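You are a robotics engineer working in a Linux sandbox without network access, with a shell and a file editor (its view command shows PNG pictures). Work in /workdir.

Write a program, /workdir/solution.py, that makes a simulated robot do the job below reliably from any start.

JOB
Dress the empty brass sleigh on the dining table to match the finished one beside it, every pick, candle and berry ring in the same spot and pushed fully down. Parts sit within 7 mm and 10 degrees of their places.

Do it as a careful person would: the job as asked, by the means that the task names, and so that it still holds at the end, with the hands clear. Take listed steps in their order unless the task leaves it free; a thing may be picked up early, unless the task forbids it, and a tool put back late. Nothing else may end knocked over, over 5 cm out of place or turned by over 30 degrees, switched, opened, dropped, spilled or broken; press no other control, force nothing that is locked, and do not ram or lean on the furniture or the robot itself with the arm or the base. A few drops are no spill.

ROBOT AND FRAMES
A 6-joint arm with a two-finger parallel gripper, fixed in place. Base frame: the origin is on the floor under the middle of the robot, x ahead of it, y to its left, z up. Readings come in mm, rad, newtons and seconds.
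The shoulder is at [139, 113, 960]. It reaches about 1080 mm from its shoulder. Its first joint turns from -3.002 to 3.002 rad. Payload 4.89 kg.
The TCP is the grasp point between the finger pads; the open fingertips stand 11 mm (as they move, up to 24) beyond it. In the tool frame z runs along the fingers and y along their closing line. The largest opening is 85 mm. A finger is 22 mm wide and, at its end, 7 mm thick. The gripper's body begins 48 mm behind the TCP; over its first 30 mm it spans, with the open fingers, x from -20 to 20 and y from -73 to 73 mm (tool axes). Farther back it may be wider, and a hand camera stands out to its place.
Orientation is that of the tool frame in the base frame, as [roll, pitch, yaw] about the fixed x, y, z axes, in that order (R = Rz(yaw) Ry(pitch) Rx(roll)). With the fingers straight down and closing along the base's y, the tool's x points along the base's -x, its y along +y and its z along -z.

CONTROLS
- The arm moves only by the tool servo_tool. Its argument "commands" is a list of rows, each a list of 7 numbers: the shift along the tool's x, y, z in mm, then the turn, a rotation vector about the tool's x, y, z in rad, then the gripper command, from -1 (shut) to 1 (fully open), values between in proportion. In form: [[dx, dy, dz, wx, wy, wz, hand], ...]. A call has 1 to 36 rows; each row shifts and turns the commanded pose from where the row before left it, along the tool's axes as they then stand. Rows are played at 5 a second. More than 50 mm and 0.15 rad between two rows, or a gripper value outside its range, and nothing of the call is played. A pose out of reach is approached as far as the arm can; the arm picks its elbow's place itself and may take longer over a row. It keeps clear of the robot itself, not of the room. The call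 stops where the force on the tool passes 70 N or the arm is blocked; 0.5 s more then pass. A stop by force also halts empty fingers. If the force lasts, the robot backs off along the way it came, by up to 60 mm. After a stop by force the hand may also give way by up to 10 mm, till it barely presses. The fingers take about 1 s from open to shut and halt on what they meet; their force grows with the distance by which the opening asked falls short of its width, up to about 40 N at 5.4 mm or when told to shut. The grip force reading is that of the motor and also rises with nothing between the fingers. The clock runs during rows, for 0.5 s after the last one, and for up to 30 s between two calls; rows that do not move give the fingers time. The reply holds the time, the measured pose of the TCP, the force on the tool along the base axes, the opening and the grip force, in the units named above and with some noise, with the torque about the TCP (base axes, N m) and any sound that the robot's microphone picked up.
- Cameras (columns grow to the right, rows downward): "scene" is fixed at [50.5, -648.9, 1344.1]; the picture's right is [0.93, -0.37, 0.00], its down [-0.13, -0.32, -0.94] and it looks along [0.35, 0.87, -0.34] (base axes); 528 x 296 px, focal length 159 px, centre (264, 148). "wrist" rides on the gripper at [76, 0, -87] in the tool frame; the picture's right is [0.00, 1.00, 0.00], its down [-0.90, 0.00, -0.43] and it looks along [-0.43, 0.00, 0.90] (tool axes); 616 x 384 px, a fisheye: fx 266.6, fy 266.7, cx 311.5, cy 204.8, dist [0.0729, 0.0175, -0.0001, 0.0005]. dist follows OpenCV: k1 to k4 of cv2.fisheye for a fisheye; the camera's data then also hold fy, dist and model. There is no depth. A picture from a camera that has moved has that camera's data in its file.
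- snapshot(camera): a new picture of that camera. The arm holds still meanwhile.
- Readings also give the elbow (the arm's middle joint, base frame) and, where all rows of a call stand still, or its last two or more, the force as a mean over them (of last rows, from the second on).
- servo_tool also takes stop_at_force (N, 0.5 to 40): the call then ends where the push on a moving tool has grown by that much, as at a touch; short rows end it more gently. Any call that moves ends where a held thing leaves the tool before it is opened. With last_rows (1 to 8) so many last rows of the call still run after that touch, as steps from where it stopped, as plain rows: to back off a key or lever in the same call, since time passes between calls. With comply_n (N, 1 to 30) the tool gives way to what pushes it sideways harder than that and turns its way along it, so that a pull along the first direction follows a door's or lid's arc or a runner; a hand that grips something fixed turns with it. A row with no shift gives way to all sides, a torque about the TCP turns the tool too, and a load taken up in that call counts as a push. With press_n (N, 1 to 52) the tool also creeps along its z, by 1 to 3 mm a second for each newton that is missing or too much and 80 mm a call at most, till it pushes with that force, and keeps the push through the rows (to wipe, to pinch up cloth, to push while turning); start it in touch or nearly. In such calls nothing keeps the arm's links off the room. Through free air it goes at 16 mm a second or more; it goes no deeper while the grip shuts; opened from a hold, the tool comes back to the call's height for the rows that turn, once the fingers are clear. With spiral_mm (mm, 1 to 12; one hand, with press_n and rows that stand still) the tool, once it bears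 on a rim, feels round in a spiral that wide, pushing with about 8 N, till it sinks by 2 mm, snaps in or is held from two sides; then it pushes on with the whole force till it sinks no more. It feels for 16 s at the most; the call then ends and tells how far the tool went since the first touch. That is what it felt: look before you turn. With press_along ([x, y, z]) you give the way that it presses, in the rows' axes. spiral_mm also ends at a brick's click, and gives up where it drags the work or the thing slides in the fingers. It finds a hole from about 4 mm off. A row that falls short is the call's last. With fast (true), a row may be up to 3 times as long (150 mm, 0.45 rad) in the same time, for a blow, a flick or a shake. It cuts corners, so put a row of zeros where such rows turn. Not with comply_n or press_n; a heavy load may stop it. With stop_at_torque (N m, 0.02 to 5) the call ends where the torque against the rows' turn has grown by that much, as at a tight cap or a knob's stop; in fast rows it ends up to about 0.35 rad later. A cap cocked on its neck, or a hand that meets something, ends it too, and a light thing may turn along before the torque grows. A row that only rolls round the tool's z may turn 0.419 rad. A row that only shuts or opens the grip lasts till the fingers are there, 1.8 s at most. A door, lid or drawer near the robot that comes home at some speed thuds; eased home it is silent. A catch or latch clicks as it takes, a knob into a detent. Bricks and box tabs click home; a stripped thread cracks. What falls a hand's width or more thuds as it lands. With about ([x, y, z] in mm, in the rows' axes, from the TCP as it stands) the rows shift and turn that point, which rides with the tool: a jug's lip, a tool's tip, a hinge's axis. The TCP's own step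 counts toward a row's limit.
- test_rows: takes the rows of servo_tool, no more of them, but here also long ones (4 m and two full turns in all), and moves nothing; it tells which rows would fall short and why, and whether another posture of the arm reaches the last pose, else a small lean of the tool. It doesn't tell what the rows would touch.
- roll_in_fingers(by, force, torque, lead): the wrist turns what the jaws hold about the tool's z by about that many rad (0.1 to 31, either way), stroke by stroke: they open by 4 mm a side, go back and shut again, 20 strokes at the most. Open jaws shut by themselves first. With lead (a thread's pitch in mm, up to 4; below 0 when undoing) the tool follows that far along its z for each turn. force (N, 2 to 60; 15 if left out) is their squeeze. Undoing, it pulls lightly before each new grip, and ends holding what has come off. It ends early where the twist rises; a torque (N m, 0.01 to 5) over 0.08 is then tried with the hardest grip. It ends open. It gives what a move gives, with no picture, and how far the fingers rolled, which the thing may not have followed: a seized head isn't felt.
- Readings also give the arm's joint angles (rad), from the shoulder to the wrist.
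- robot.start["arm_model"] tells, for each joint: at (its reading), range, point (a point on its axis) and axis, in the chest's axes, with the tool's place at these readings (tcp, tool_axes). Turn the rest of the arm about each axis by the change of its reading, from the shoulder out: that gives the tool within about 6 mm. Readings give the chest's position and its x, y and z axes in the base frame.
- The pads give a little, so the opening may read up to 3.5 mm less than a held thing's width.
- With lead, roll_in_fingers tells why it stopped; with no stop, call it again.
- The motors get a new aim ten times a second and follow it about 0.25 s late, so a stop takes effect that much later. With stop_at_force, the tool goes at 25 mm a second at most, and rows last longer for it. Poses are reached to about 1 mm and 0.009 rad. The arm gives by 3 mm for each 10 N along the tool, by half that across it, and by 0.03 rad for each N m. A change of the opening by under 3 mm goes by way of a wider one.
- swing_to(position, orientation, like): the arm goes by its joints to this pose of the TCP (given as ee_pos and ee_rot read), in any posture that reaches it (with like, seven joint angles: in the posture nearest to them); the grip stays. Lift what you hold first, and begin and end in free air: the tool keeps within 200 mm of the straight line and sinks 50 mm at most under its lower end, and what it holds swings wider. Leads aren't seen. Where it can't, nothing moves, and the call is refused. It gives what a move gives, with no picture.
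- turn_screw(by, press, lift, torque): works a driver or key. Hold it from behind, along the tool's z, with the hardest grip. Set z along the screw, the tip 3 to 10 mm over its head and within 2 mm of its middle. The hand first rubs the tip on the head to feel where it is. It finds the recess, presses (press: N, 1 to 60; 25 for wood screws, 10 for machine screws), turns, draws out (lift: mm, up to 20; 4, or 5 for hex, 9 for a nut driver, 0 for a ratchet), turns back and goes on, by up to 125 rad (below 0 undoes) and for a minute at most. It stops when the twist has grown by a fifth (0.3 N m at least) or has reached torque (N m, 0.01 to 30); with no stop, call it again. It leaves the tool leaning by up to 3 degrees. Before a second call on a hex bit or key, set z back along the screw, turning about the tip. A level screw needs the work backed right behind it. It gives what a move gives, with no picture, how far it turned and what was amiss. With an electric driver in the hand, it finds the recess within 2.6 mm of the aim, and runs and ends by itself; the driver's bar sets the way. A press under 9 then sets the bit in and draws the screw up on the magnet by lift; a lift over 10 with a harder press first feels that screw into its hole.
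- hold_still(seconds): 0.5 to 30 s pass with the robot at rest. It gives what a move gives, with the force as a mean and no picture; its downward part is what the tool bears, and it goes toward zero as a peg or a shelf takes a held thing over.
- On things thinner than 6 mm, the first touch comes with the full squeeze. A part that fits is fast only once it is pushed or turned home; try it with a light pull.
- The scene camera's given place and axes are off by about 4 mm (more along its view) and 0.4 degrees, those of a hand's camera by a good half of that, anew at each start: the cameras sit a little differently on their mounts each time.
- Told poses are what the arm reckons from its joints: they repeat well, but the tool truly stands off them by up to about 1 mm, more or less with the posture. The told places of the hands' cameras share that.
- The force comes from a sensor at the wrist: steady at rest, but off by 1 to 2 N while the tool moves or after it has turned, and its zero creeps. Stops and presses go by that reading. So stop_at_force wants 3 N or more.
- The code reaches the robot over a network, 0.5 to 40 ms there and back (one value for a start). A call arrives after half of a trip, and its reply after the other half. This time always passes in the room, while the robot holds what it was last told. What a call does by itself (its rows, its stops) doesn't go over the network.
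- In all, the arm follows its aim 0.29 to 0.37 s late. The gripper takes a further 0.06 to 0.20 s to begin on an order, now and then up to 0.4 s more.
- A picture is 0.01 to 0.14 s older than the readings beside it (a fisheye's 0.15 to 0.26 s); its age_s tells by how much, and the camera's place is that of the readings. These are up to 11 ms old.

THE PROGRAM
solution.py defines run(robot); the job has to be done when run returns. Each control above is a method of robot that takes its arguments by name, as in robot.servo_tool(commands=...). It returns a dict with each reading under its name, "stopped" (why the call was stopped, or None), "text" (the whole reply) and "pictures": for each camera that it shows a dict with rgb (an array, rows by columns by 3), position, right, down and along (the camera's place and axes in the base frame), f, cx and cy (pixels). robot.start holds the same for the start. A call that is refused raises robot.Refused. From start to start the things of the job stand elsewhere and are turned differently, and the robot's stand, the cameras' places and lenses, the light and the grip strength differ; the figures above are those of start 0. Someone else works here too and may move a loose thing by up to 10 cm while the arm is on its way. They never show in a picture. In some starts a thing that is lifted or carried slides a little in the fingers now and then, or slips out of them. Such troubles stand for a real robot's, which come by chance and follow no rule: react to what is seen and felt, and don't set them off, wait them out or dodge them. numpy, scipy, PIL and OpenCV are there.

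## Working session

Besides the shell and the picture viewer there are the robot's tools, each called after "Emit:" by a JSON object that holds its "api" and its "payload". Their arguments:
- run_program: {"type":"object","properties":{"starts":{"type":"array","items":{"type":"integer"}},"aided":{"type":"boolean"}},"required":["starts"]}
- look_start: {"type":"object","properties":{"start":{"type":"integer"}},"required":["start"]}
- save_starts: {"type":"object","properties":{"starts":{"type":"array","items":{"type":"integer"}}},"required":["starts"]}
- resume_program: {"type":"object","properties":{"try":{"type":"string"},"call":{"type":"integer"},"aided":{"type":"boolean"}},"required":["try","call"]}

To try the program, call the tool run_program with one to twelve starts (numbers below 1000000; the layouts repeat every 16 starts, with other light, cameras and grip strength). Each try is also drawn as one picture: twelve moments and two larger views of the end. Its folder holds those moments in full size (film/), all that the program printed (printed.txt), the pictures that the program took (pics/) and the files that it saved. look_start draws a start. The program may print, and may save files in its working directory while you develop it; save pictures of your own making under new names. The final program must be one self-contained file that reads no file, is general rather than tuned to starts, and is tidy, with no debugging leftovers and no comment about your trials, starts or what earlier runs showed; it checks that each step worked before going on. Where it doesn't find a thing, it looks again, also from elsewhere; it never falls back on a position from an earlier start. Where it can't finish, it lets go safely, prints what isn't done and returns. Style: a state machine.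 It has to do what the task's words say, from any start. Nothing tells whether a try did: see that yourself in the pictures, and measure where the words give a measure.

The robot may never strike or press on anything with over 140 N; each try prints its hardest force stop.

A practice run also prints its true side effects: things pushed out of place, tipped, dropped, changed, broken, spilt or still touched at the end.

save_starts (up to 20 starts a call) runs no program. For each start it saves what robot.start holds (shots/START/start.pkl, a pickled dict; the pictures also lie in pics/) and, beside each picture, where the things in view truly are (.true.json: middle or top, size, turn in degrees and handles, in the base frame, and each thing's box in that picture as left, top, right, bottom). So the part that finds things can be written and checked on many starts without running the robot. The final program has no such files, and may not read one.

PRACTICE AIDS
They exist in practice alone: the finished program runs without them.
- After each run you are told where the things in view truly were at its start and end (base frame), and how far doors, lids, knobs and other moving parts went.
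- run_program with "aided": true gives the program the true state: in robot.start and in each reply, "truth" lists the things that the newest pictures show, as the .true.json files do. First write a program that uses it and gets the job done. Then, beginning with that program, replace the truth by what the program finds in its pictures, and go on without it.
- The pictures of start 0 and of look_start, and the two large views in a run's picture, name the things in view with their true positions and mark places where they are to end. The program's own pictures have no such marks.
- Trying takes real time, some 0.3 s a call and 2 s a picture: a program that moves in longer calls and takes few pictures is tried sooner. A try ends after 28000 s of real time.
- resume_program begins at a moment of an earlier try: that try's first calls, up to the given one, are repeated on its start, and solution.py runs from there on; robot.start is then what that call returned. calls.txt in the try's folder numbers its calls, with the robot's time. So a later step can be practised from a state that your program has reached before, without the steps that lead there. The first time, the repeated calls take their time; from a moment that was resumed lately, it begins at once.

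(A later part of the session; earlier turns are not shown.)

```bash
cd /workdir && cat src/j_job.py | head -420
```

```text
# ---------------------------------------------------------------- the job

# Where the foot is set down, try by try, along the line of sight and across it.
FEELERS = np.array([(x, y, 0) for x, y in (
    (0, 0), (0, 0), (-1.2, 0), (1.2, 0), (0, 1.2), (0, -1.2), (-2.4, 0), (2.4, 0), (-1.2, 1.2), (-1.2, -1.2),
    (1.2, 1.2), (1.2, -1.2), (0, 0), (-3.6, 0), (3.6, 0), (0, 2.4), (0, -2.4))])
ATTEMPTS = 8

# Where pictures are taken from: x and y from a thing's middle, height, yaw and tilt.
WIDE_LOOKS = [(640, y, 1080, 0, 15) for y in (-50, -300, -550)]
OVERHEAD_LOOKS = [(-50, y, 1010, 0, 15) for y in (-150, 0, 130, 250, 390)]
BLOCK_LOOKS = ((-20, -20, 1010, 20, 15), (-30, -100, 1010, 20, 20))
RAIL_LOOKS = ((0, 70, 980, 0, 20), (0, -70, 980, 0, 15))
CLOSE_LOOKS = ((-160, 120, 980, -20, 30), (-200, 20, 940, 0, 30), (-130, 0, 1000, 0, 15))


class Stuck(Exception):
    """The present step cannot be done."""


class Job:
    """A state machine: each state is a method that returns the next one."""

    def __init__(self, robot):
        self.hand = Hand(robot)
        self.sleigh = self.model = None
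        self.racks, self.card, self.parts = [], [], []
        self.plan = []  # pairs of kind and hole, in the order of work
        self.attempts = Counter()
        self.before, self.stock = [], []  # views of the table, and its parts, as they were found
        self.wander = np.zeros(3)  # shifts the places that pictures are taken from
        self.part = self.hole = None
        self.held = None  # the held part's foot and axis in the tool frame
        self.pivot = None  # the point of that axis that lies between the pads
        self.source = None  # the pose at which it was taken
        self.pick_yaw = self.place_yaw = self.tilt = None
        self.target = None
        self.tries = 0
        self.felt = False  # whether a touch has told the height of the held part's foot
        self.lean = np.array([-0.7, 0.0, 0.0])  # how far off the seen hole the foot goes in best

    def run(self):
        state = self.survey
        while state:
            try:
                state = state()
            except (Stuck, self.hand.robot.Refused) as reason:
                print(f"Trouble: {reason}.")
                if state in (self.survey, self.lay_down, self.inspect):
                    break
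                state = self.lay_down if self.held else self.choose
        for kind, hole in self.undone():
            print(f"Not done: the {kind.name} in hole {hole + 1}.")
        if not self.undone():
            print("The sleigh is dressed." if self.stock else "Not done: all of the job.")

    # What is where.

    def undone(self):
        return [(kind, hole) for kind, hole in self.plan
                if not any(p.kind is kind and p.hole == hole for p in self.parts)]

    def lost(self, kind):
        return kind.count - sum(p.kind is kind for p in self.parts)

    def seated(self, kind, hole):
        return Part(kind, self.sleigh.place(HOLES[hole], kind.seat), TAPER.mouth if kind is TAPER else FOAM, hole=hole)

    def pattern(self):
        return [Part(kind, self.model.place(HOLES[hole], kind.seat)) for kind, hole in self.plan]

    def open_holes(self):
        return [i for i in range(len(HOLES)) if all(p.hole != i for p in self.parts)]

    def shift_sleigh(self, frame):
        self.sleigh = frame
        for part in self.parts:
            if part.hole is not None:
                part.foot = frame.place(HOLES[part.hole], part.kind.seat)

    def track_sleigh(self, view):
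        """Follow small shifts of the sleigh by the open holes near the hand; gives those that show."""
        near = [i for i in self.open_holes() if apart(HOLES[i], HOLES[self.hole]) < 110]
        seen = {i: find_eyelet(view, self.sleigh.place(HOLES[i], FOAM)) for i in near}
        seen = {i: point for i, point in seen.items() if point is not None}
        if seen:
            self.shift_sleigh(fit_frame(HOLES[list(seen)], np.array(list(seen.values())), self.sleigh))
        return seen

    def follow_sleigh(self, views):
        placed = [p for p in self.parts if p.hole is not None and p.kind is not RING]
        self.shift_sleigh(find_again(views, self.sleigh, placed, HOLES[self.open_holes()]))

    def follow_racks(self, views):
        """Find a rack again by the parts that should be in it, while they are enough to go by."""
        for rack, (frame, slots) in enumerate(self.racks):
            parts = [p for p in self.parts if p.rack == rack and p is not self.part]
            moved = find_again(views, frame, parts) if len(parts) > 2 else frame
            self.racks[rack] = moved, slots
            for part in self.stock:
                if part.rack == rack:
                    part.foot = moved.place(frame.local(part.foot), part.foot[2])
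                    part.yaw += moved.yaw - frame.yaw

    def find_lost(self, views, kind):
        """Add a part that has fallen to the known ones, if it shows. It may have fallen into its place."""
        ground, known = height_map(np.array(self.fixtures())), self.stock + self.parts + self.pattern()
        marked = [mark_new(view, old, kind, ground, known) for view, old in zip(views, self.before)]
        if part := find_fallen(marked, kind, ground, self.sleigh):
            places = [self.seated(*step) for step in self.undone() if step[0] is kind]
            home = [p for p in places if np.linalg.norm(p.head - part.head) < 10 and (part.axis[2] > 0.9 or kind is RING)]
            self.parts.append(home[0] if home else part)

    def fixtures(self):
        racks = [block(frame.origin, RACK_TOP, half=half, yaw=frame.yaw)
                 for (frame, _), half in zip(self.racks, RACK_HALVES)]
        return sleigh_blocks(self.sleigh) + sleigh_blocks(self.model) + racks

    def obstacles(self, without=None):
        # The table's own ornaments stand beyond the sleighs.
        blocks = self.fixtures() + self.card + [block(self.sleigh.origin + (330, 200, 0), 1150, half=(200, 400))]
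        for part in self.pattern():
            blocks += part_blocks(part.kind, part.foot, spare=4)
        for part in self.parts:
            if part is not without:
                blocks += part_blocks(part.kind, part.foot, part.axis)
        return np.array(blocks)

    def foot(self):
        return self.hand.position + self.hand.rotation @ self.held[0]

    def holding(self):
        return self.hand.opening > 9

    # Getting about.

    def travel(self, position, rotation, cruise=TABLE):
        """Take the hand, and what it holds, clear over everything to a pose; True if it gets there."""
        hand = self.hand
        balls = hand_balls(hand.opening)
        if self.held:
            balls = np.vstack([balls, part_balls(self.part.kind, *self.held)])
        poses = route(balls, hand.pose, (position, rotation), self.obstacles(self.part if self.held else None), cruise)
        if poses is None:
            raise Stuck("there is no clear way within reach")
        for pose in poses[:-1]:
            if len(path(hand.pose, pose, 2, 0.02)) > 2 and not hand.move(*pose):
                return False
        if hand.position[2] > position[2] + 5:
            return hand.move(position, rotation, pace=5, rest=2, stop_at_force=6)
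        return hand.move(position, rotation, rest=2)

    def look_from(self, position, rotation):
        self.hand.move(position, rotation, rest=2)
        return self.hand.look()

    def look_round(self, middle, stations):
        return [self.look_from(at(middle + (x, y, 0), z) + self.wander, attitude(yaw, tilt))
                for x, y, z, yaw, tilt in stations]

    def rise(self):
        """Take the hand up and back from the work, and open it if it is empty."""
        hand = self.hand
        self.travel(np.array([640, np.clip(hand.position[1], -550, -50), 1100]), attitude(0, 15), cruise=1000)
        if not self.held:
            hand.grip(85)

    def room(self, foot, lift, width, yaws, tilt):
        """How well the hand fits round the part at a place, for each yaw."""
        tcp, balls = foot + self.part.kind.grip * UP, hand_balls(width)
        blocks = near(self.obstacles(self.part), foot, 260)
        # The cup and the taper that a part goes onto are not in its way.
        blocks = blocks[(apart(blocks, foot) > 1) | (blocks[:, 4] > 0)]
        rooms = []
        for yaw in yaws:
            rotation = attitude(yaw, tilt)
            # Chairs stand to the left, so the wrist stays to the right of what is there.
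            usable = in_reach(tcp + lift * UP, rotation) and (tcp[1] < 0 or yaw > 10)
            rooms.append(min(clearance(balls, (tcp, rotation), blocks), 6) if usable else -np.inf)
        return np.array(rooms)

    def whim(self):
        """How much chance may sway a choice, so that a step that fails is tried in another way."""
        return 0.7 * (self.attempts[self.part.kind, self.hole] - 1)

    def yaws(self, middle):
        """The yaws at which the hand may work, and what speaks against each."""
        swings = np.arange(-70.0, 71.0, 5.0) if self.part.kind is not REINDEER else np.zeros(1)
        return middle + swings, abs(swings) / 30 + self.whim() * np.random.rand(len(swings))

    def placings(self, tilt):
        """The yaws for setting the part, and the merit of each."""
        kind = self.part.kind
        yaws, flaws = self.yaws((self.sleigh.yaw + 90) % 180 - 90)
        return yaws, self.room(self.seated(kind, self.hole).foot, kind.mouth - kind.seat + 25, kind.width + 6, yaws, tilt) - flaws

    def choose_approach(self):
        """Set the tilt, and the yaws for taking and for setting the part; gives the room for taking it."""
        part, kind = self.part, self.part.kind
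        way = part.foot - self.seated(kind, self.hole).foot
        pick, flaws = self.yaws((part.yaw + 45) % 90 - 45 if kind.facing else bearing(way + (600, 0, 0)))
        best, choice = -np.inf, None
        for tilt in (30, 35, 40, 45):
            room = self.room(part.foot, kind.hover - kind.grip + 5, kind.width + 16, pick, tilt)
            take, (place, put) = room - flaws, self.placings(tilt)
            if kind.facing:
                take = put = (take + put) / 2
            merit = take.max() + put.max() - tilt / 5
            if merit > best:
                best, choice = merit, (tilt, pick[take.argmax()], place[put.argmax()], room[take.argmax()])
        if choice is None:
            raise Stuck(f"the {kind.name} or its place is out of reach")
        self.tilt, self.pick_yaw, self.place_yaw, room = choice
        return room

    def resting_pose(self, held):
        """Where a part so held can be laid down on the open table round the rail, or None."""
        rail = at(self.racks[1][0].origin, TABLE)
        blocks, edge = self.obstacles(self.part), block(rail - (172, 0, 0), 1000, half=(100, 900))
        spots = patch(rail + (24, -130, 0), (48, 330), 12).reshape(-1, 3)
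        return resting_pose(self.part.kind, held, spots[level_gaps(spots, blocks).min(axis=1) > 25], blocks, edge)

    def held_at(self, pose):
        return (self.part.foot - pose[0]) @ pose[1], self.part.axis @ pose[1]

    def close(self, pivot):
        """Shut the fingers on the part; True if it is held."""
        self.hand.grip(0)
        self.source, self.pivot, self.tries, self.felt = self.hand.pose, pivot, 0, False
        return self.holding()

    def take(self, check=False):
        """Go down round the standing part from above it and close on it; True if it is held."""
        hand, part = self.hand, self.part
        tcp = part.foot + part.kind.grip * UP
        hand.move(at(tcp, hand.position[2]))
        there = hand.move(tcp, pace=5, rest=1, stop_at_force=6)
        if there and check:
            score, foot = sight_part([hand.look()], part.kind, part.foot, 8, part.hidden)
            there = score > 0.2 and abs((foot - part.foot) @ hand.rotation[:, 1]) < 6
        if there and self.close(np.zeros(3)) and (not check or abs(hand.opening - part.kind.width) < 9):
            self.held = self.held_at((at(part.foot, hand.position[2]), hand.rotation))
            return True
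        self.let_go(16)
        return False

    def let_go(self, spare):
        """Open by so much more than the part is wide, and rise clear of it."""
        hand = self.hand
        hand.grip(self.part.kind.width + spare)
        self.held = None
        hand.move(hand.position + 30 * UP, pace=8, rest=1)

    def hover_height(self):
        """The height at which the foot shows clear of what it is to enter."""
        kind = self.part.kind
        eye = attitude(0, self.tilt) @ (View.MOUNT - self.held[0])
        return kind.mouth + (2 + 9.5 * eye[2] / -eye[0] if kind.mouth == HOLE_MOUTH else 9)

    def lacking_turn(self):
        return (self.sleigh.yaw - self.part.yaw + 180) % 360 - 180 if self.part.kind.facing else 0

    # The states.

    def survey(self):
        """Look over the table, and find both sleighs and the racks."""
        hand = self.hand
        self.attempts["survey"] += 1
        if self.attempts["survey"] > 5:
            raise Stuck("the sleighs and their parts cannot be made out")
        self.wander = np.random.uniform((-30, -40, 0), (10, 40, 20)) * (self.attempts["survey"] > 1)
        hand.grip(85)
        hand.move(at(hand.position, 1150))
        hand.move(np.array([600, -100, 1150]), attitude(0, 10))
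        wide = self.look_round(np.zeros(3), WIDE_LOOKS)
        hand.calibrate(wide, table_colour(wide))
        sleigh = face_right_way(wide, find_sleigh(wide))
        overhead = self.look_round(sleigh.origin, OVERHEAD_LOOKS)
        eyelets = {i: find_eyelet(overhead[1], hole, 6) for i, hole in enumerate(sleigh.place(HOLES, FOAM))}
        eyelets = {i: point for i, point in eyelets.items() if point is not None}
        if len(eyelets) < 8:
            return self.survey
        self.sleigh = fit_frame(HOLES[list(eyelets)], np.array(list(eyelets.values())), sleigh)
        self.racks, model = find_racks(wide, sleigh), find_model(wide[1:], sleigh)
        of_racks = self.look_round(self.racks[0][0].origin, BLOCK_LOOKS)
        of_racks += self.look_round(self.racks[1][0].origin, RAIL_LOOKS)
        of_model = self.look_round(model.origin, CLOSE_LOOKS)
        self.before = wide + overhead + of_racks + of_model
        hand.calibrate(self.before, table_colour(wide))
        if not (self.read_pattern(wide[1:] + of_model, model) and self.take_stock(wide[:2] + of_racks)):
            return self.survey
        self.add_rings(self.before)
        self.stock = list(self.parts)
        return self.choose

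    def add_rings(self, views):
        rings = find_rings(views[1:3] + views[-4:], [self.sleigh, self.model])
        self.parts += [Part(RING, foot) for foot in rings[:self.lost(RING)]]

    def read_pattern(self, views, model):
        """Plan the work after the finished sleigh, far row first; True if all of it shows."""
        levels = {k: (k.seat, 857 if k is TAPER else FOAM) for k in ORDER if k not in (CUP, RING)}
        # Its end walls look like golden parts, so it may have been found one hole too far along.
        frames = [face_right_way(views, Frame(model.place((0, y), 0), model.yaw)) for y in (-48, 0, 48)]
        self.model, pattern = max(((frame, share_out(views[1:], frame.place(HOLES, 0), levels)) for frame in frames),
                                  key=lambda fit: sum(score for _, score in fit[1]))
        self.card = card_blocks(views, self.model)
        self.plan = [(kind, hole) for hole, (part, _) in enumerate(pattern)
                     for kind in ((CUP, TAPER, RING) if part.kind is TAPER else (part.kind,))]
        far_side = np.sign(turn(self.sleigh.yaw)[0, 0])
        self.plan.sort(key=lambda step: (-far_side * HOLES[step[1], 0], ORDER.index(step[0])))
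        return min(score for _, score in pattern) > 0.22

    def take_stock(self, views):
        """See which part stands in which slot of the racks; True if all of them show."""
        stock = share_out(views, np.concatenate([frame.place(slots, 0) for frame, slots in self.racks]),
                          {k: (RACK_FLOOR, RACK_TOP) for k in ORDER if k is not RING})
        self.parts = []
        for rack, found in enumerate((stock[:len(BLOCK)], stock[len(BLOCK):])):
            frame, slots = self.racks[rack]
            frame = fit_frame(slots, np.array([p.foot for p, _ in found]), frame)
            self.racks[rack] = frame, slots
            self.parts += [Part(p.kind, p.foot, RACK_TOP, frame.yaw, rack=rack) for p, _ in found]
        return min(score for _, score in stock) > 0.22

    def choose(self):
        """Take up the first step that is not done, not given up and has its support in place."""
        undone = self.undone()
        for kind, hole in undone:
            support = {TAPER: CUP, RING: TAPER}.get(kind)
            if self.attempts[kind, hole] < ATTEMPTS and (support, hole) not in undone:
                free = [p for p in self.parts if p.kind is kind and p.hole is None]
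                self.attempts[kind, hole] += 1 if free else 3
                if not free:
                    return self.search
                # A fallen part may lie in the way, so it comes first, till it has proved hard to get.
                hard = self.attempts[kind] > 3
                self.part, self.hole = min(free, key=lambda p: (p.fallen == hard, p.foot[0] + p.foot[1])), hole
                return self.retrieve if self.part.fallen else self.locate
        return self.inspect

    def search(self):
        """Look over the whole table again for whatever has been moved or has fallen."""
        self.rise()
        views = [self.look_from(view.tcp, view.rotation) for view in self.before]
        of_racks = views[:2] + views[8:12]
        self.follow_sleigh(views[3:7])
        self.follow_racks(of_racks)
        self.parts = [part for part in self.parts if part.hole is not None]
        for part in self.stock:
            if part.rack is not None and self.lost(part.kind):
                if sight_part(of_racks, part.kind, part.foot, 5, part.hidden)[0] > 0.2:
                    self.parts.append(part)
        self.add_rings(views)
        for kind in filter(self.lost, ORDER):
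            self.find_lost(views, kind)
        return self.choose

    def locate(self):
        """Hover over the standing part and see exactly where it is."""
        hand, part = self.hand, self.part
        for _ in range(3):
            if self.choose_approach() < 1 and part.kind is RING:
                return self.retrieve
            if not self.travel(part.foot + part.kind.hover * UP, attitude(self.pick_yaw, self.tilt)):
                break
            hand.grip(part.kind.width + 16)
            score, foot = sight_part([hand.look()], part.kind, part.foot, 12, part.hidden)
            if score < 0.2:
                break
            moved, part.foot = apart(foot, part.foot), foot
            if moved < 8:
                return self.twist if abs(self.lacking_turn()) > 60 else self.grasp
        return self.search

    def retrieve(self):
        """Take a part that has fallen or is hemmed in, in whatever way there is room for."""
        hand, part = self.hand, self.part
        self.attempts[part.kind] += 1
        table = block(self.racks[1][0].origin + (380, 0, 0), TABLE - 2.5, half=(500, 1000))
        ways = grasps(part, np.vstack([near(self.obstacles(part), part.head, 330), table]), self.whim() / 2)
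        grasp = next((way for way in ways if way.final or self.resting_pose(self.held_at(way.pose))), None)
        if grasp is None:
            raise Stuck(f"there is no room to take the {part.kind.name}")
        position, rotation = grasp.pose
        self.rise()
        hand.grip(part.kind.width + 14)
        if self.travel(position - RUN_UP * rotation[:, 2], rotation):
            hand.move(position, pace=4, rest=1, stop_at_force=5)
        if not (np.linalg.norm(hand.position - position) < 6 and self.close(grasp.contact)):
            self.let_go(14)
            return self.search
        self.held = self.held_at(hand.pose)
        if not hand.move(hand.position + 40 * UP, pace=5, stop_at_force=10) or not self.holding():
            return self.dropped
        if not grasp.final:
            return self.lay_down
        yaws, merits = self.placings(grasp.tilt)
        self.tilt, self.place_yaw = grasp.tilt, yaws[merits.argmax()]
        return self.carry

    def lay_down(self):
        """Lay the held part on the open table, or else where it was taken, to take it anew from there."""
        hand = self.hand
        position, rotation = self.resting_pose(self.held) or self.source
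        with suppress(Stuck):
            self.travel(position + 30 * UP, rotation, cruise=min(hand.position[2] + 150, 1010))
        hand.move(at(hand.position, position[2] - 2), pace=4, stop_at_force=4)
        self.let_go(14)
        return self.search

    def twist(self):
        """Give the part a quarter turn in its slot, toward facing as the sleigh does."""
        hand, part = self.hand, self.part
        stroke = np.sign(self.lacking_turn()) * 90
        first = (part.yaw + 45 + stroke / 2) % 90 - 45 - stroke / 2
        if not (self.travel(part.foot + part.kind.hover * UP, attitude(first, 0)) and self.take()):
            return self.search
        hand.move(hand.position, attitude(first + stroke, 0), rest=1)
        part.yaw += stroke
```

```bash
cd /workdir && cat src/j_job.py | tail -n +421; cat src/c_hand.py src/d_foam.py
```

```text
        self.let_go(16)
        return self.locate

    def grasp(self):
        hand = self.hand
        if not self.take(check=True):
            return self.search
        if not hand.move(hand.position + 32 * UP, pace=8) or not self.holding():
            return self.dropped
        return self.carry

    def carry(self):
        rotation = attitude(self.place_yaw, self.tilt)
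        above = self.sleigh.place(HOLES[self.hole], self.hover_height() + 14)
        self.travel(above - rotation @ self.held[0], rotation)
        if not self.holding():
            return self.dropped
        if self.track_sleigh(self.hand.look()) or self.tries:
            return self.align
        self.tries += 1
        return self.follow

    def follow(self):
        """The sleigh's holes are not where they were: find it again, part in hand."""
        self.rise()
        self.follow_sleigh(self.look_round(np.zeros(3), WIDE_LOOKS))
        return self.carry

    def see_foot(self, view, hole):
        """Where the held part's foot is in a view, or None."""
        kind, foot = self.part.kind, view.tcp + view.rotation @ self.held[0]
        if kind.mouth == HOLE_MOUTH:
            return find_tip(view, foot, hole)
        score, seen = sight_part([view], TAPER_END if kind is TAPER else RING, foot, 20, TABLE)
        return seen if score > 0.3 else None

    def align(self):
        """Hover just over the hole, and see where the foot truly is."""
        hand, kind, axes = self.hand, self.part.kind, turn(self.place_yaw)
        hole, back = self.sleigh.place(HOLES[self.hole], FOAM), 0
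        for _ in range(6):
            hover = at(hole - back * axes[:, 0], self.hover_height())
            if not hand.move(hand.position + hover - self.foot(), pace=5, rest=2, stop_at_force=5):
                self.feel_foot()
            view = hand.look()
            if not self.holding():
                return self.dropped
            hole = self.track_sleigh(view).get(self.hole, self.sleigh.place(HOLES[self.hole], FOAM))
            seen = self.see_foot(view, hole)
            if seen is None:
                # A tip that has swung out beyond the foam shows once the hand draws back.
                back = 20 - back
                continue
            self.held, back = (view.rotation.T @ (seen - view.tcp), self.held[1]), 0
            if kind is not RING and apart(seen, view.tcp + view.rotation @ self.pivot) > 8:
                self.straighten()
            elif apart(seen, hole) < 2.5:
                break
        if seen is None and self.part.fallen:
            raise Stuck(f"the foot of the {kind.name} does not show")
        self.target = hole + axes @ (self.lean + FEELERS[self.tries] * (1 if kind.mouth == HOLE_MOUTH else 2))
        return self.insert

    def feel_foot(self):
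        """The foot bears on the rim of its hole, which tells how far it is from the fingers. Rise off it."""
        hand = self.hand
        self.held = self.held[0] + hand.rotation.T @ UP * (self.part.kind.mouth - self.foot()[2]), self.held[1]
        hand.move(hand.position + (self.hover_height() - self.foot()[2]) * UP, pace=5, rest=2)

    def straighten(self):
        """Turn the hand about the foot till a part that has swung in the fingers is upright."""
        foot, shaft = self.foot(), self.held[0] - self.pivot
        ahead, _, up = attitude(0, self.tilt) @ shaft
        self.tilt = np.clip(self.tilt - np.degrees(np.arctan2(ahead, -up)), 15, 55)
        sideways = Rotation.from_euler("x", -np.arcsin(shaft[1] / np.linalg.norm(shaft))).as_matrix()
        rotation = turn(self.place_yaw) @ sideways @ attitude(0, self.tilt)
        self.held = self.held[0], rotation.T @ UP
        self.hand.move(foot - rotation @ self.held[0], rotation, pace=2, rest=1, stop_at_force=5)

    def set_down(self, target, mouth, seat):
        """Lower the foot over a place till it meets something; gives how deep below the mouth it gets."""
        hand = self.hand
        if hand.move(hand.position + at(target, mouth + 1.5) - self.foot(), pace=4, stop_at_force=5):
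            hand.move(hand.position + (seat - 9 - self.foot()[2]) * UP, pace=4, rest=2, stop_at_force=5)
        return mouth - self.foot()[2]

    def insert(self):
        """Lower the part into its hole. It may have slid up in the fingers, so a shallow stop proves nothing."""
        hand, kind = self.hand, self.part.kind
        depth = self.set_down(self.target, kind.mouth, kind.seat)
        if not self.holding():
            return self.dropped
        if depth > (20 if kind is RING else 7 if self.felt else 12):
            if kind.mouth == HOLE_MOUTH:
                self.lean = np.clip(self.lean + 0.7 * FEELERS[self.tries], -2.3, 1.2)
            return self.release
        self.tries += 1
        if self.tries == len(FEELERS):
            raise Stuck(f"the {kind.name} does not go in")
        if depth < 1 and kind is not RING:
            self.feel_foot()
            self.felt = True
        else:
            hand.move(hand.position + (max(depth, 0) + self.hover_height() - kind.mouth) * UP, pace=8)
        return self.probe if depth >= 1 and kind is not RING else self.align

    def probe(self):
        """Touch down beside the hole, to feel how far the foot is from the fingers."""
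        hand, kind = self.hand, self.part.kind
        beside = self.target - 9 * turn(self.place_yaw)[:, 0]
        hand.move(hand.position + at(beside - self.foot(), 0))
        self.set_down(beside, kind.mouth, kind.mouth - 5)
        self.feel_foot()
        self.felt = True
        return self.align

    def release(self):
        """Push the part fully down and let go of it."""
        hand, kind = self.hand, self.part.kind
        short = self.foot()[2] - kind.seat
        if short > 7 and kind is not RING:
            self.straighten()
        if short > 2:
            hand.move(hand.position - (short + 4) * UP, pace=3, rest=1, stop_at_force=10)
        hand.move(hand.position - 3 * UP, rest=3)
        self.let_go(6)
        return self.verify

    def verify(self):
        """See that the part stands in its place."""
        seated = self.seated(self.part.kind, self.hole)
        score, foot = sight_part([self.hand.look()], seated.kind, seated.foot, 10, seated.hidden)
        self.parts.remove(self.part)
        if score < 0.22 or apart(foot, seated.foot) > 9.5:
            return self.search
        self.parts.append(seated)
        return self.choose

    def dropped(self):
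        """The part has slipped out. It may have fallen into its place."""
        over_place = np.linalg.norm(self.foot() - self.sleigh.place(HOLES[self.hole], self.part.kind.mouth)) < 35
        print(f"The {self.part.kind.name} has slipped out.")
        self.let_go(6)
        return self.verify if over_place else self.search

    def inspect(self):
        """Look the sleigh over and draw back. What is missing gets one more round of tries."""
        def shows(part):
            score, _ = sight_part(views, part.kind, part.foot, 10, part.hidden)
            return part.kind is CUP or score > (0.07 if part.kind is RING else 0.2)

        self.rise()
        views = self.look_round(self.sleigh.origin, CLOSE_LOOKS)
        self.rise()
        self.parts = [part for part in self.parts if part.hole is None or shows(part)]
        self.attempts["inspect"] += 1
        if not self.undone() or self.attempts["inspect"] > 1:
            return None
        for step in self.plan:
            self.attempts[step] = min(self.attempts[step], ATTEMPTS // 2)
        return self.search


def run(robot):
    Job(robot).run()
# ---------------------------------------------------------------- the arm

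class Hand:
    """The gripper and its camera, moved along straight lines in the base frame."""

    def __init__(self, robot):
        self.robot = robot
        self.reply = robot.start
        self.command = 1.0
        self.calibration = None

    @property
    def position(self):
        return np.array(self.reply["ee_pos"], float)

    @property
    def rotation(self):
        return Rotation.from_euler("xyz", self.reply["ee_rot"]).as_matrix()

    @property
    def pose(self):
        return self.position, self.rotation

    @property
    def opening(self):
        return self.reply["opening"]

    @property
    def force(self):
        return np.array(self.reply.get("mean force") or self.reply["wrist_force"], float)

    def play(self, steps, **options):
        """Run steps of shift and turn; True unless something stopped them."""
        rows = [[*map(float, step), self.command] for step in steps]
        for first in range(0, len(rows), 36):
            self.reply = self.robot.servo_tool(commands=rows[first:first + 36], **options)
            if self.reply["stopped"]:
                return False
        return True

    def move(self, position, rotation=None, pace=35.0, rest=0, **options):
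        """Go to a pose at so many mm a row, then rest for some rows."""
        poses = path(self.pose, (position, self.rotation if rotation is None else rotation), pace, 0.12)
        steps = [[*(now.T @ (there - here)), *Rotation.from_matrix(now.T @ then).as_rotvec()]
                 for (here, now), (there, then) in zip(poses, poses[1:])]
        return self.play(steps + [[0] * 6] * rest, **options)

    def grip(self, width):
        self.command = float(np.clip(width / 42.5 - 1, -1, 1))
        self.play([[0] * 6] * 3)

    def calibrate(self, views, wood):
        """Learn the camera's true place from views with open fingers."""
        self.calibration = camera_shift(views), wood
        for view in views:
            view.calibrate(*self.calibration)

    def look(self):
        view = View(self.robot.snapshot(camera="wrist")["pictures"]["wrist"], self.opening)
        return view.calibrate(*self.calibration) if self.calibration else view


# ---------------------------------------------------------------- seeing against the foam

def marks_on_foam(view, points, step):
    """+1 where something small and dark covers the foam, -1 on bare foam, 0 off it."""
    colour = view.sample(points)
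    ground = cv2.morphologyEx(cv2.GaussianBlur(colour, (0, 0), 1 / step), cv2.MORPH_CLOSE, disc(int(16 / step) | 1)) + 1
    white = np.percentile(view.rgb[..., 2], 99)
    foam = (ground[..., 2] > 0.35 * white) & (ground[..., 2] > 0.68 * ground[..., 0])
    return np.clip((0.68 - colour[..., 2] / ground[..., 2]) / 0.15, -1, 1) * foam


def match(marks, depth, band):
    """Score, up to 1, of a shape given as the depth of each point inside its outline."""
    kernel = (np.clip(2 * depth, -1, 1) * (abs(depth) < band)).astype(np.float32)
    return cv2.filter2D(marks, -1, kernel / abs(kernel).sum(), borderType=cv2.BORDER_CONSTANT)


def eyelet_scores(marks, step):
    radius = apart(patch(np.zeros(3), (9, 9), step), np.zeros(3))
    return match(marks, EYELET_RADIUS - radius, 3)


def find_eyelet(view, expected, within=8.0):
    """The middle of the eyelet near a place, or None."""
    step = 0.25
    points = patch(at(expected, FOAM), (within + 12, within + 12), step)
    score = eyelet_scores(marks_on_foam(view, points, step), step)
    score[apart(points, expected) > within] = -1
    return points[peak(score)] if score.max() > 0.4 else None


def find_tip(view, expected, eyelet, within=(30, 11)):
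    """The point of a stem held over the foam at a known height, or None."""
    step = 0.25
    shadow = view.slide(expected, FOAM)
    sight = shadow - view.origin
    slope = -sight[2] / apart(shadow, view.origin)
    points = patch(shadow, np.add(within, 12), step, bearing(sight))
    marks = marks_on_foam(view, points, step)
    marks[apart(points, eyelet) < EYELET_RADIUS + 1] = 0
    cell = patch(np.zeros(3), (10, 7), step)
    scale = (view.origin[2] - FOAM) / (view.origin[2] - expected[2])
    depth = np.max([scale * min(STEM_RADIUS, 0.8 + 0.55 * h) - apart(cell, [scale * h / slope, 0])
                    for h in np.arange(0, 30, 0.5)], axis=0)
    score = match(marks, depth, 3)
    score[~Frame(shadow, bearing(sight)).covers(points, within)] = -1
    return view.slide(points[peak(score)], expected[2]) if score.max() > 0.4 else None


@dataclass
class Frame:
    """The place and turn of a sleigh or a rack."""
    origin: np.ndarray
    yaw: float

    def place(self, local, z):
        local = np.asarray(local, float)
        level = self.origin[:2] + local @ turn(self.yaw)[:2, :2].T
        return np.concatenate([level, np.broadcast_to(z, local.shape[:-1])[..., None]], axis=-1)

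    def local(self, points):
        return (points - self.origin) @ turn(self.yaw)[:, :2]

    def covers(self, points, half):
        return np.all(abs(self.local(points)) < half, axis=-1)


def fit_layout(scores, points, step, layout, yaws):
    """The frame that puts a layout's spots on the best scores of their maps."""
    best = (-np.inf, None)
    for yaw in yaws:
        total = 0
        for score, (x, y) in zip(scores, layout @ turn(yaw)[:2, :2].T / step):
            total = total + cv2.warpAffine(score, np.float32([[1, 0, -y], [0, 1, -x]]), score.shape[::-1])
        if total.max() / len(layout) > best[0]:
            best = (total.max() / len(layout), Frame(points[peak(total)], yaw))
    return best
```

```bash
cd /workdir && cat src/e_plan.py src/f_parts.py
```

```text
# ---------------------------------------------------------------- keeping clear
# Obstacles are upright blocks with rounded corners. What moves is a set of
# balls (x, y, z, radius) in the tool frame.

def block(middle, top, radius=0, half=(0, 0), yaw=0):
    return middle[0], middle[1], top, radius, *half, np.cos(np.radians(yaw)), np.sin(np.radians(yaw))


def part_blocks(kind, foot, axis=UP, spare=0):
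    levels, radii = kind.slices()
    centres, lying = foot + levels[:, None] * axis, np.hypot(*axis[:2])
    shown = slice(radii.argmax() if lying < 0.1 and axis[2] > 0 else 0, None)
    return [block(centre, centre[2] + lying * r, r + spare) for centre, r in zip(centres[shown], radii[shown])]


def sleigh_blocks(frame):
    def rim(y):
        return 827 + (58 if y > 0 else 28) * max(0, (abs(y) - 90) / 88) ** 2

    def wall(y):
        return 825 + (rim(np.sign(y) * 178) - 825) * (abs(y) - 148) / 30

    pieces = [(0, 0, HOLE_MOUTH - 1, (56, 178))] + [(x, 0, rim(0), (0, 90)) for x in (-56, 56)]
    for end in (-1, 1):
        pieces += [(x, end * y, rim(end * y), (0, 1)) for x in (-56, 56) for y in np.linspace(98, 178, 9)]
        pieces += [(0, end * y, wall(end * y), (52, 1)) for y in (154, 162, 170, 178)]
    return [block(frame.place((x, y), 0), top, 4, half, frame.yaw) for x, y, top, half in pieces]


def hand_balls(width):
    """The outside of the fingers, the palm, the camera and the plug at an opening."""
    y = width / 2
    z = np.sqrt(57.1 ** 2 - (y - 5.7) ** 2) - 77.5
    corners = np.array([(11, y, z + 45), (11, y + 7.5, z + 45), (11, y + 7.5, z + 37), (8, y + 13, z + 35),
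                        (13.5, y + 31.5, z - 3), (19.5, y + 33, z - 12), (19.5, min(y + 40, 73), -75)])
    edge = np.concatenate([np.linspace(a, b, 2 + int(np.linalg.norm(b - a) / 9))
                           for a, b in zip(corners, corners[1:])])
    fingers = np.concatenate([edge * (sx, sy, 1) for sx in (-1, 0, 1) for sy in (-1, 1)])
    around = np.radians(np.arange(0, 360, 30))
    palm = [(rx * np.cos(a), ry * np.sin(a), depth) for a in around for rx, ry, depth in
            ((21, 42, -65), (26, 42, -85), (34, 41, -100), (39, 39, -112), (40, 40, -135), (45, 45, -160), (55, 55, -210))]
    camera = [(x, side, depth) for side in (-15, 0, 15) for x, depth in
              ((52, -103), (63, -89), (75, -82), (86, -75), (95, -86), (103, -98), (78, -118))]
    plug = list(product((-40, -57), (-19, 0, 19), (-79, -100, -120)))
    points = np.unique(np.concatenate([fingers, palm, camera, plug]), axis=0)
    return np.c_[points, np.zeros(len(points))]


def part_balls(kind, foot, axis):
    levels, radii = kind.slices(12)
    return np.c_[foot + levels[:, None] * axis, radii]


def level_gaps(points, blocks):
    """The level distance of every point from every block; negative inside."""
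    x, y, _, radius, half_x, half_y, cos, sin = blocks.T
    dx, dy = points[:, :1] - x, points[:, 1:2] - y
    u, v = abs(dx * cos + dy * sin) - half_x, abs(dy * cos - dx * sin) - half_y
    return np.hypot(np.maximum(u, 0), np.maximum(v, 0)) + np.minimum(np.maximum(u, v), 0) - radius


def near(blocks, point, within):
    return blocks[level_gaps(point[None], blocks)[0] < within]


def gaps(balls, pose, blocks):
    """Level and vertical gaps between every ball and every block."""
    points = pose[0] + balls[:, :3] @ pose[1].T
    return level_gaps(points, blocks) - balls[:, 3:], points[:, 2:] - balls[:, 3:] - blocks[:, 2]


def clearance(balls, pose, blocks):
    level, vertical = gaps(balls, pose, blocks)
    outside = np.hypot(np.maximum(level, 0), np.maximum(vertical, 0))
    return np.min(outside + np.minimum(np.maximum(level, vertical), 0), initial=100)


def safe_height(balls, start, end, blocks, margin):
    """The lowest TCP height for a level move between two poses."""
    height = TABLE
    for position, rotation in path(start, end, margin + 4, (margin + 4) / 120):
        level, vertical = gaps(balls, (at(position, 0), rotation), near(blocks, position, 260))
        height = max(height, margin - np.min(vertical[level < margin], initial=0))
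    return height


def route(balls, start, end, blocks, cruise=TABLE):
    """Poses that lead over all blocks: out of a tight place, across, and into the next."""
    def drawn_back(pose, by):
        return pose[0] - by * turn(bearing(pose[0]))[:, 0], pose[1]

    floor = min(start[0][2], end[0][2])
    for out, into in sorted(product((0, 70, 140), repeat=2), key=sum):
        stops = [start, drawn_back(start, out), drawn_back(end, into), end]
        poses = []
        for a, b, margin, lowest, used in zip(stops, stops[1:], (5, 14, 5), (floor, cruise, floor), (out, True, into)):
            if used:
                z = max(safe_height(balls, a, b, blocks, margin), floor, lowest)
                poses += [(at(a[0], z), a[1]), (at(b[0], z), b[1])]
        if all(in_reach(*pose, spare=4) or np.linalg.norm(pose[0] - start[0]) < 3 for pose in poses):
            return poses + [end]
    return None


# ---------------------------------------------------------------- seeing the parts

def seen_share(views, colour, points, least=1):
    """The share of the views, among those not hidden by the hand, in which points have a colour."""
    both = sum(view.sample(points, np.dstack([view.colours[colour], view.colours["free"]])) for view in views)
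    return both[..., 0] / np.maximum(both[..., 1], least)


def standing_scores(views, kind, feet, step, hidden):
    """How much it looks as if a part stood on each point of a level grid."""
    levels, radii = kind.slices(2, seen=True)
    shown = np.flatnonzero((feet[0, 0, 2] + levels > hidden) & (radii > 3))
    total = 0
    for i in shown[(np.array([0.15, 0.5, 0.85]) * len(shown)).astype(int)]:
        share = seen_share(views, kind.colour, feet + levels[i] * UP)
        radius = apart(patch(np.zeros(3), (radii[i] + 9,) * 2, step), np.zeros(3))
        inside, around = radius < 0.9 * radii[i], abs(radius - radii[i] - 6) < 3
        total = total + cv2.filter2D(share, -1, np.float32(inside / inside.sum() - around / around.sum()))
    return total / 3


def silhouette(view, kind, foot, axis, hidden):
    """The depth in pixels of each pixel inside a part's outline, on a window, and that window's corner."""
    levels, radii = kind.slices(8, seen=True)
    centres = foot + levels[:, None] * axis
    across = np.linalg.svd(axis[None])[2][1:]
    around = np.linspace(0, 2 * np.pi, 20, endpoint=False)
    circle = np.c_[np.cos(around), np.sin(around)] @ across
    rims = centres[:, None] + radii[:, None, None] * circle
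    rims[..., 2] = np.maximum(rims[..., 2], hidden)
    pixels = view.project(rims)
    corner = pixels.min(axis=(0, 1)).astype(int) - 12
    mask = np.zeros((pixels.max(axis=(0, 1)).astype(int) + 13 - corner)[::-1], np.uint8)
    fine = ((pixels - corner) * 16).astype(np.int32)
    for pair in zip(fine, fine[1:]):
        cv2.fillConvexPoly(mask, cv2.convexHull(np.concatenate(pair)), 1, shift=4)
    inside, outside = (cv2.distanceTransform(m, cv2.DIST_L2, 5) for m in (mask, 1 - mask))
    return inside - outside - mask, corner


def outline_scores(view, kind, feet, hidden, axis):
    """How well a part's outline fits a view, up to 1, for a small grid of feet; and how much of it shows."""
    levels, radii = kind.slices(seen=True)
    foot, middle = feet.mean(axis=(0, 1)), np.average(levels, weights=radii) * axis
    depth, corner = silhouette(view, kind, foot, axis, hidden)
    slides = view.project(feet + middle) - view.project(foot + middle)
    reach = int(abs(slides).max()) + 2
    size = (depth.shape[1] + 2 * reach, depth.shape[0] + 2 * reach)
    colour, free = (cv2.warpAffine(view.colours[name], np.c_[np.eye(2), reach - corner], size)
                    for name in (kind.colour, "free"))
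    band = min(11, 1 + 4 * view.focal[0] / np.linalg.norm(foot + middle - view.origin))
    shares = []
    for zone in (np.clip(0.5 - depth, 0, 1) * (depth > -band), np.clip(depth + 0.5, 0, 1)):
        zone = np.float32(zone / zone.sum())
        shown = cv2.matchTemplate(free, zone, cv2.TM_CCORR)
        shares.append(cv2.matchTemplate(colour, zone, cv2.TM_CCORR) / np.maximum(shown, 0.3))
    score = cv2.remap(shares[1] - shares[0], np.float32(slides + reach), None, cv2.INTER_LINEAR)
    return score, shown[reach, reach]


def sight_part(views, kind, foot, within, hidden, axis=UP):
    """The best fit of a part near a place: its score and its foot."""
    feet = patch(foot, (within, within), 0.5)
    scores, shown = zip(*(outline_scores(view, kind, feet, hidden, axis) for view in views))
    score = np.tensordot(shown, scores, 1) / max(sum(shown), 0.5)
    return float(score.max()), feet[peak(score)]


def fit_frame(local, seen, frame):
    """Shift and turn a frame till its local points lie on the seen ones."""
    def misses(q):
        return np.r_[(Frame(q[:2], q[2]).place(local, 0) - seen)[:, :2].ravel(), 0.3 * (q[2] - frame.yaw)]

    fit = least_squares(misses, [*frame.origin[:2], frame.yaw], loss="soft_l1").x
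    return Frame(at(fit, frame.origin[2]), fit[2])


def share_out(views, places, levels):
    """Which part of the kit stands at each place, as a Part and a score.

    levels gives, for each kind that may occur, the height of its foot and
    the height below which it is hidden.
    """
    sights = {(i, kind): sight_part(views, kind, at(place, foot), 6, hidden)
              for i, place in enumerate(places) for kind, (foot, hidden) in levels.items()}
    kit = [kind for kind in levels for _ in range(kind.count)]
    rows, columns = linear_sum_assignment([[-sights[i, kind][0] for kind in kit] for i in range(len(places))])
    return [(Part(kit[j], sights[i, kit[j]][1]), sights[i, kit[j]][0]) for i, j in zip(rows, columns)]


def find_sleigh(views):
    """Roughly where the empty sleigh is, by its holes; its back is not yet told from its front."""
    points = patch(np.array([850, -270, FOAM]), (260, 330), 1.0)
    score = np.mean([eyelet_scores(marks_on_foam(view, points, 1.0), 1.0) for view in views], axis=0)
    return fit_layout([cv2.dilate(score, np.ones((3, 3)))] * len(HOLES), points, 1.0, HOLES, np.arange(-30, 30.1))[1]


def find_racks(views, sleigh):
    """The block and the rail, each as a frame and its slots."""
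    step = 3.0
    feet = patch(at(sleigh.origin + (-80, 130, 0), RACK_FLOOR), (240, 480), step)
    score = np.max([standing_scores(views, kind, feet, step, RACK_TOP) for kind in ORDER if kind is not RING], axis=0)
    racks = []
    for slots in (BLOCK, RAIL):
        _, frame = fit_layout([score] * len(slots), feet, step, slots, np.arange(-30, 30.1, 1.5))
        racks.append((frame, slots))
        for slot in frame.place(slots, 0):
            score[apart(feet, slot) < 30] = 0
    return racks


def find_model(views, sleigh):
    """The finished sleigh, by the parts that stand in it; its back is not yet told from its front."""
    step = 2.0
    feet = patch(at(sleigh.origin + (-30, -430, 0), 0), (200, 300), step)
    score = np.max([standing_scores(views, kind, feet + kind.seat * UP, step, FOAM)
                    for kind in ORDER if kind not in (CUP, RING)], axis=0)
    return fit_layout([score] * len(HOLES), feet, step, HOLES, np.arange(-30, 30.1, 1.0))[1]


def face_right_way(views, frame):
    """The frame, turned half round if the taller end wall is not at its back."""
    wall = np.array(list(product(np.arange(-45, 46, 5), (170, 172, 174, 176))), float).reshape(-1, 4, 2)
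    heights = 825 + 2 * (wall[..., 1] - 148)
    back, front = (seen_share(views, "gold", frame.place(sign * wall, heights)).mean() for sign in (1, -1))
    return frame if back > front else Frame(frame.origin, frame.yaw + 180)


def find_rings(views, sleighs):
    """The rings that lie on the table, the surest first."""
    step = 2.0
    feet = patch(at(sleighs[0].origin + (-80, -130, 0), TABLE), (260, 520), step)
    score = standing_scores(views, RING, feet, step, TABLE)
    for sleigh in sleighs:
        score[sleigh.covers(feet, (55, 170))] = 0
    found = []
    while score.max() > 0.15 and len(found) < 5:
        foot = feet[peak(score)]
        score[apart(feet, foot) < 30] = 0
        found.append(sight_part(views, RING, foot, 6, TABLE))
    return [foot for score, foot in sorted(found, key=lambda f: -f[0]) if score > 0.25]


def card_blocks(views, model):
    """Blocks that cover the white card in front of the finished sleigh."""
    points = patch(at(model.origin + (-170, 0, 0), TABLE + 20), (100, 220), 10)
    white = cv2.blur(seen_share(views, "silver", points), (2, 2)) > 0.6
    return [block(point, TABLE + 48, 16) for point in points[white]]


def find_again(views, frame, parts, holes=()):
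    """A sleigh or rack that may have been moved, by the parts in it and its open holes."""
    step = 2.0
    feet = patch(at(frame.origin, 0), (220, 300), step)
    maps = {(p.kind, p.foot[2], p.hidden): None for p in parts}
    maps = {key: standing_scores(views, key[0], feet + key[1] * UP, step, key[2]) for key in maps}
    scores = [maps[p.kind, p.foot[2], p.hidden] for p in parts]
    if len(holes):
        fine = patch(at(frame.origin, FOAM), (220, 300), 1.0)
        eyelets = np.mean([eyelet_scores(marks_on_foam(view, fine, 1.0), 1.0) for view in views], axis=0)
        scores += [cv2.dilate(eyelets, np.ones((3, 3)))[::2, ::2]] * len(holes)
    layout = np.array([frame.local(p.foot) for p in parts] + list(holes))
    stays = np.mean([score[apart(feet, frame.place(spot, 0)) < 6].max() for score, spot in zip(scores, layout)])
    quality, moved = fit_layout(scores, feet, step, layout, frame.yaw + np.arange(-30, 30.1, 1.0))
    return moved if quality > stays + 0.1 else frame
```

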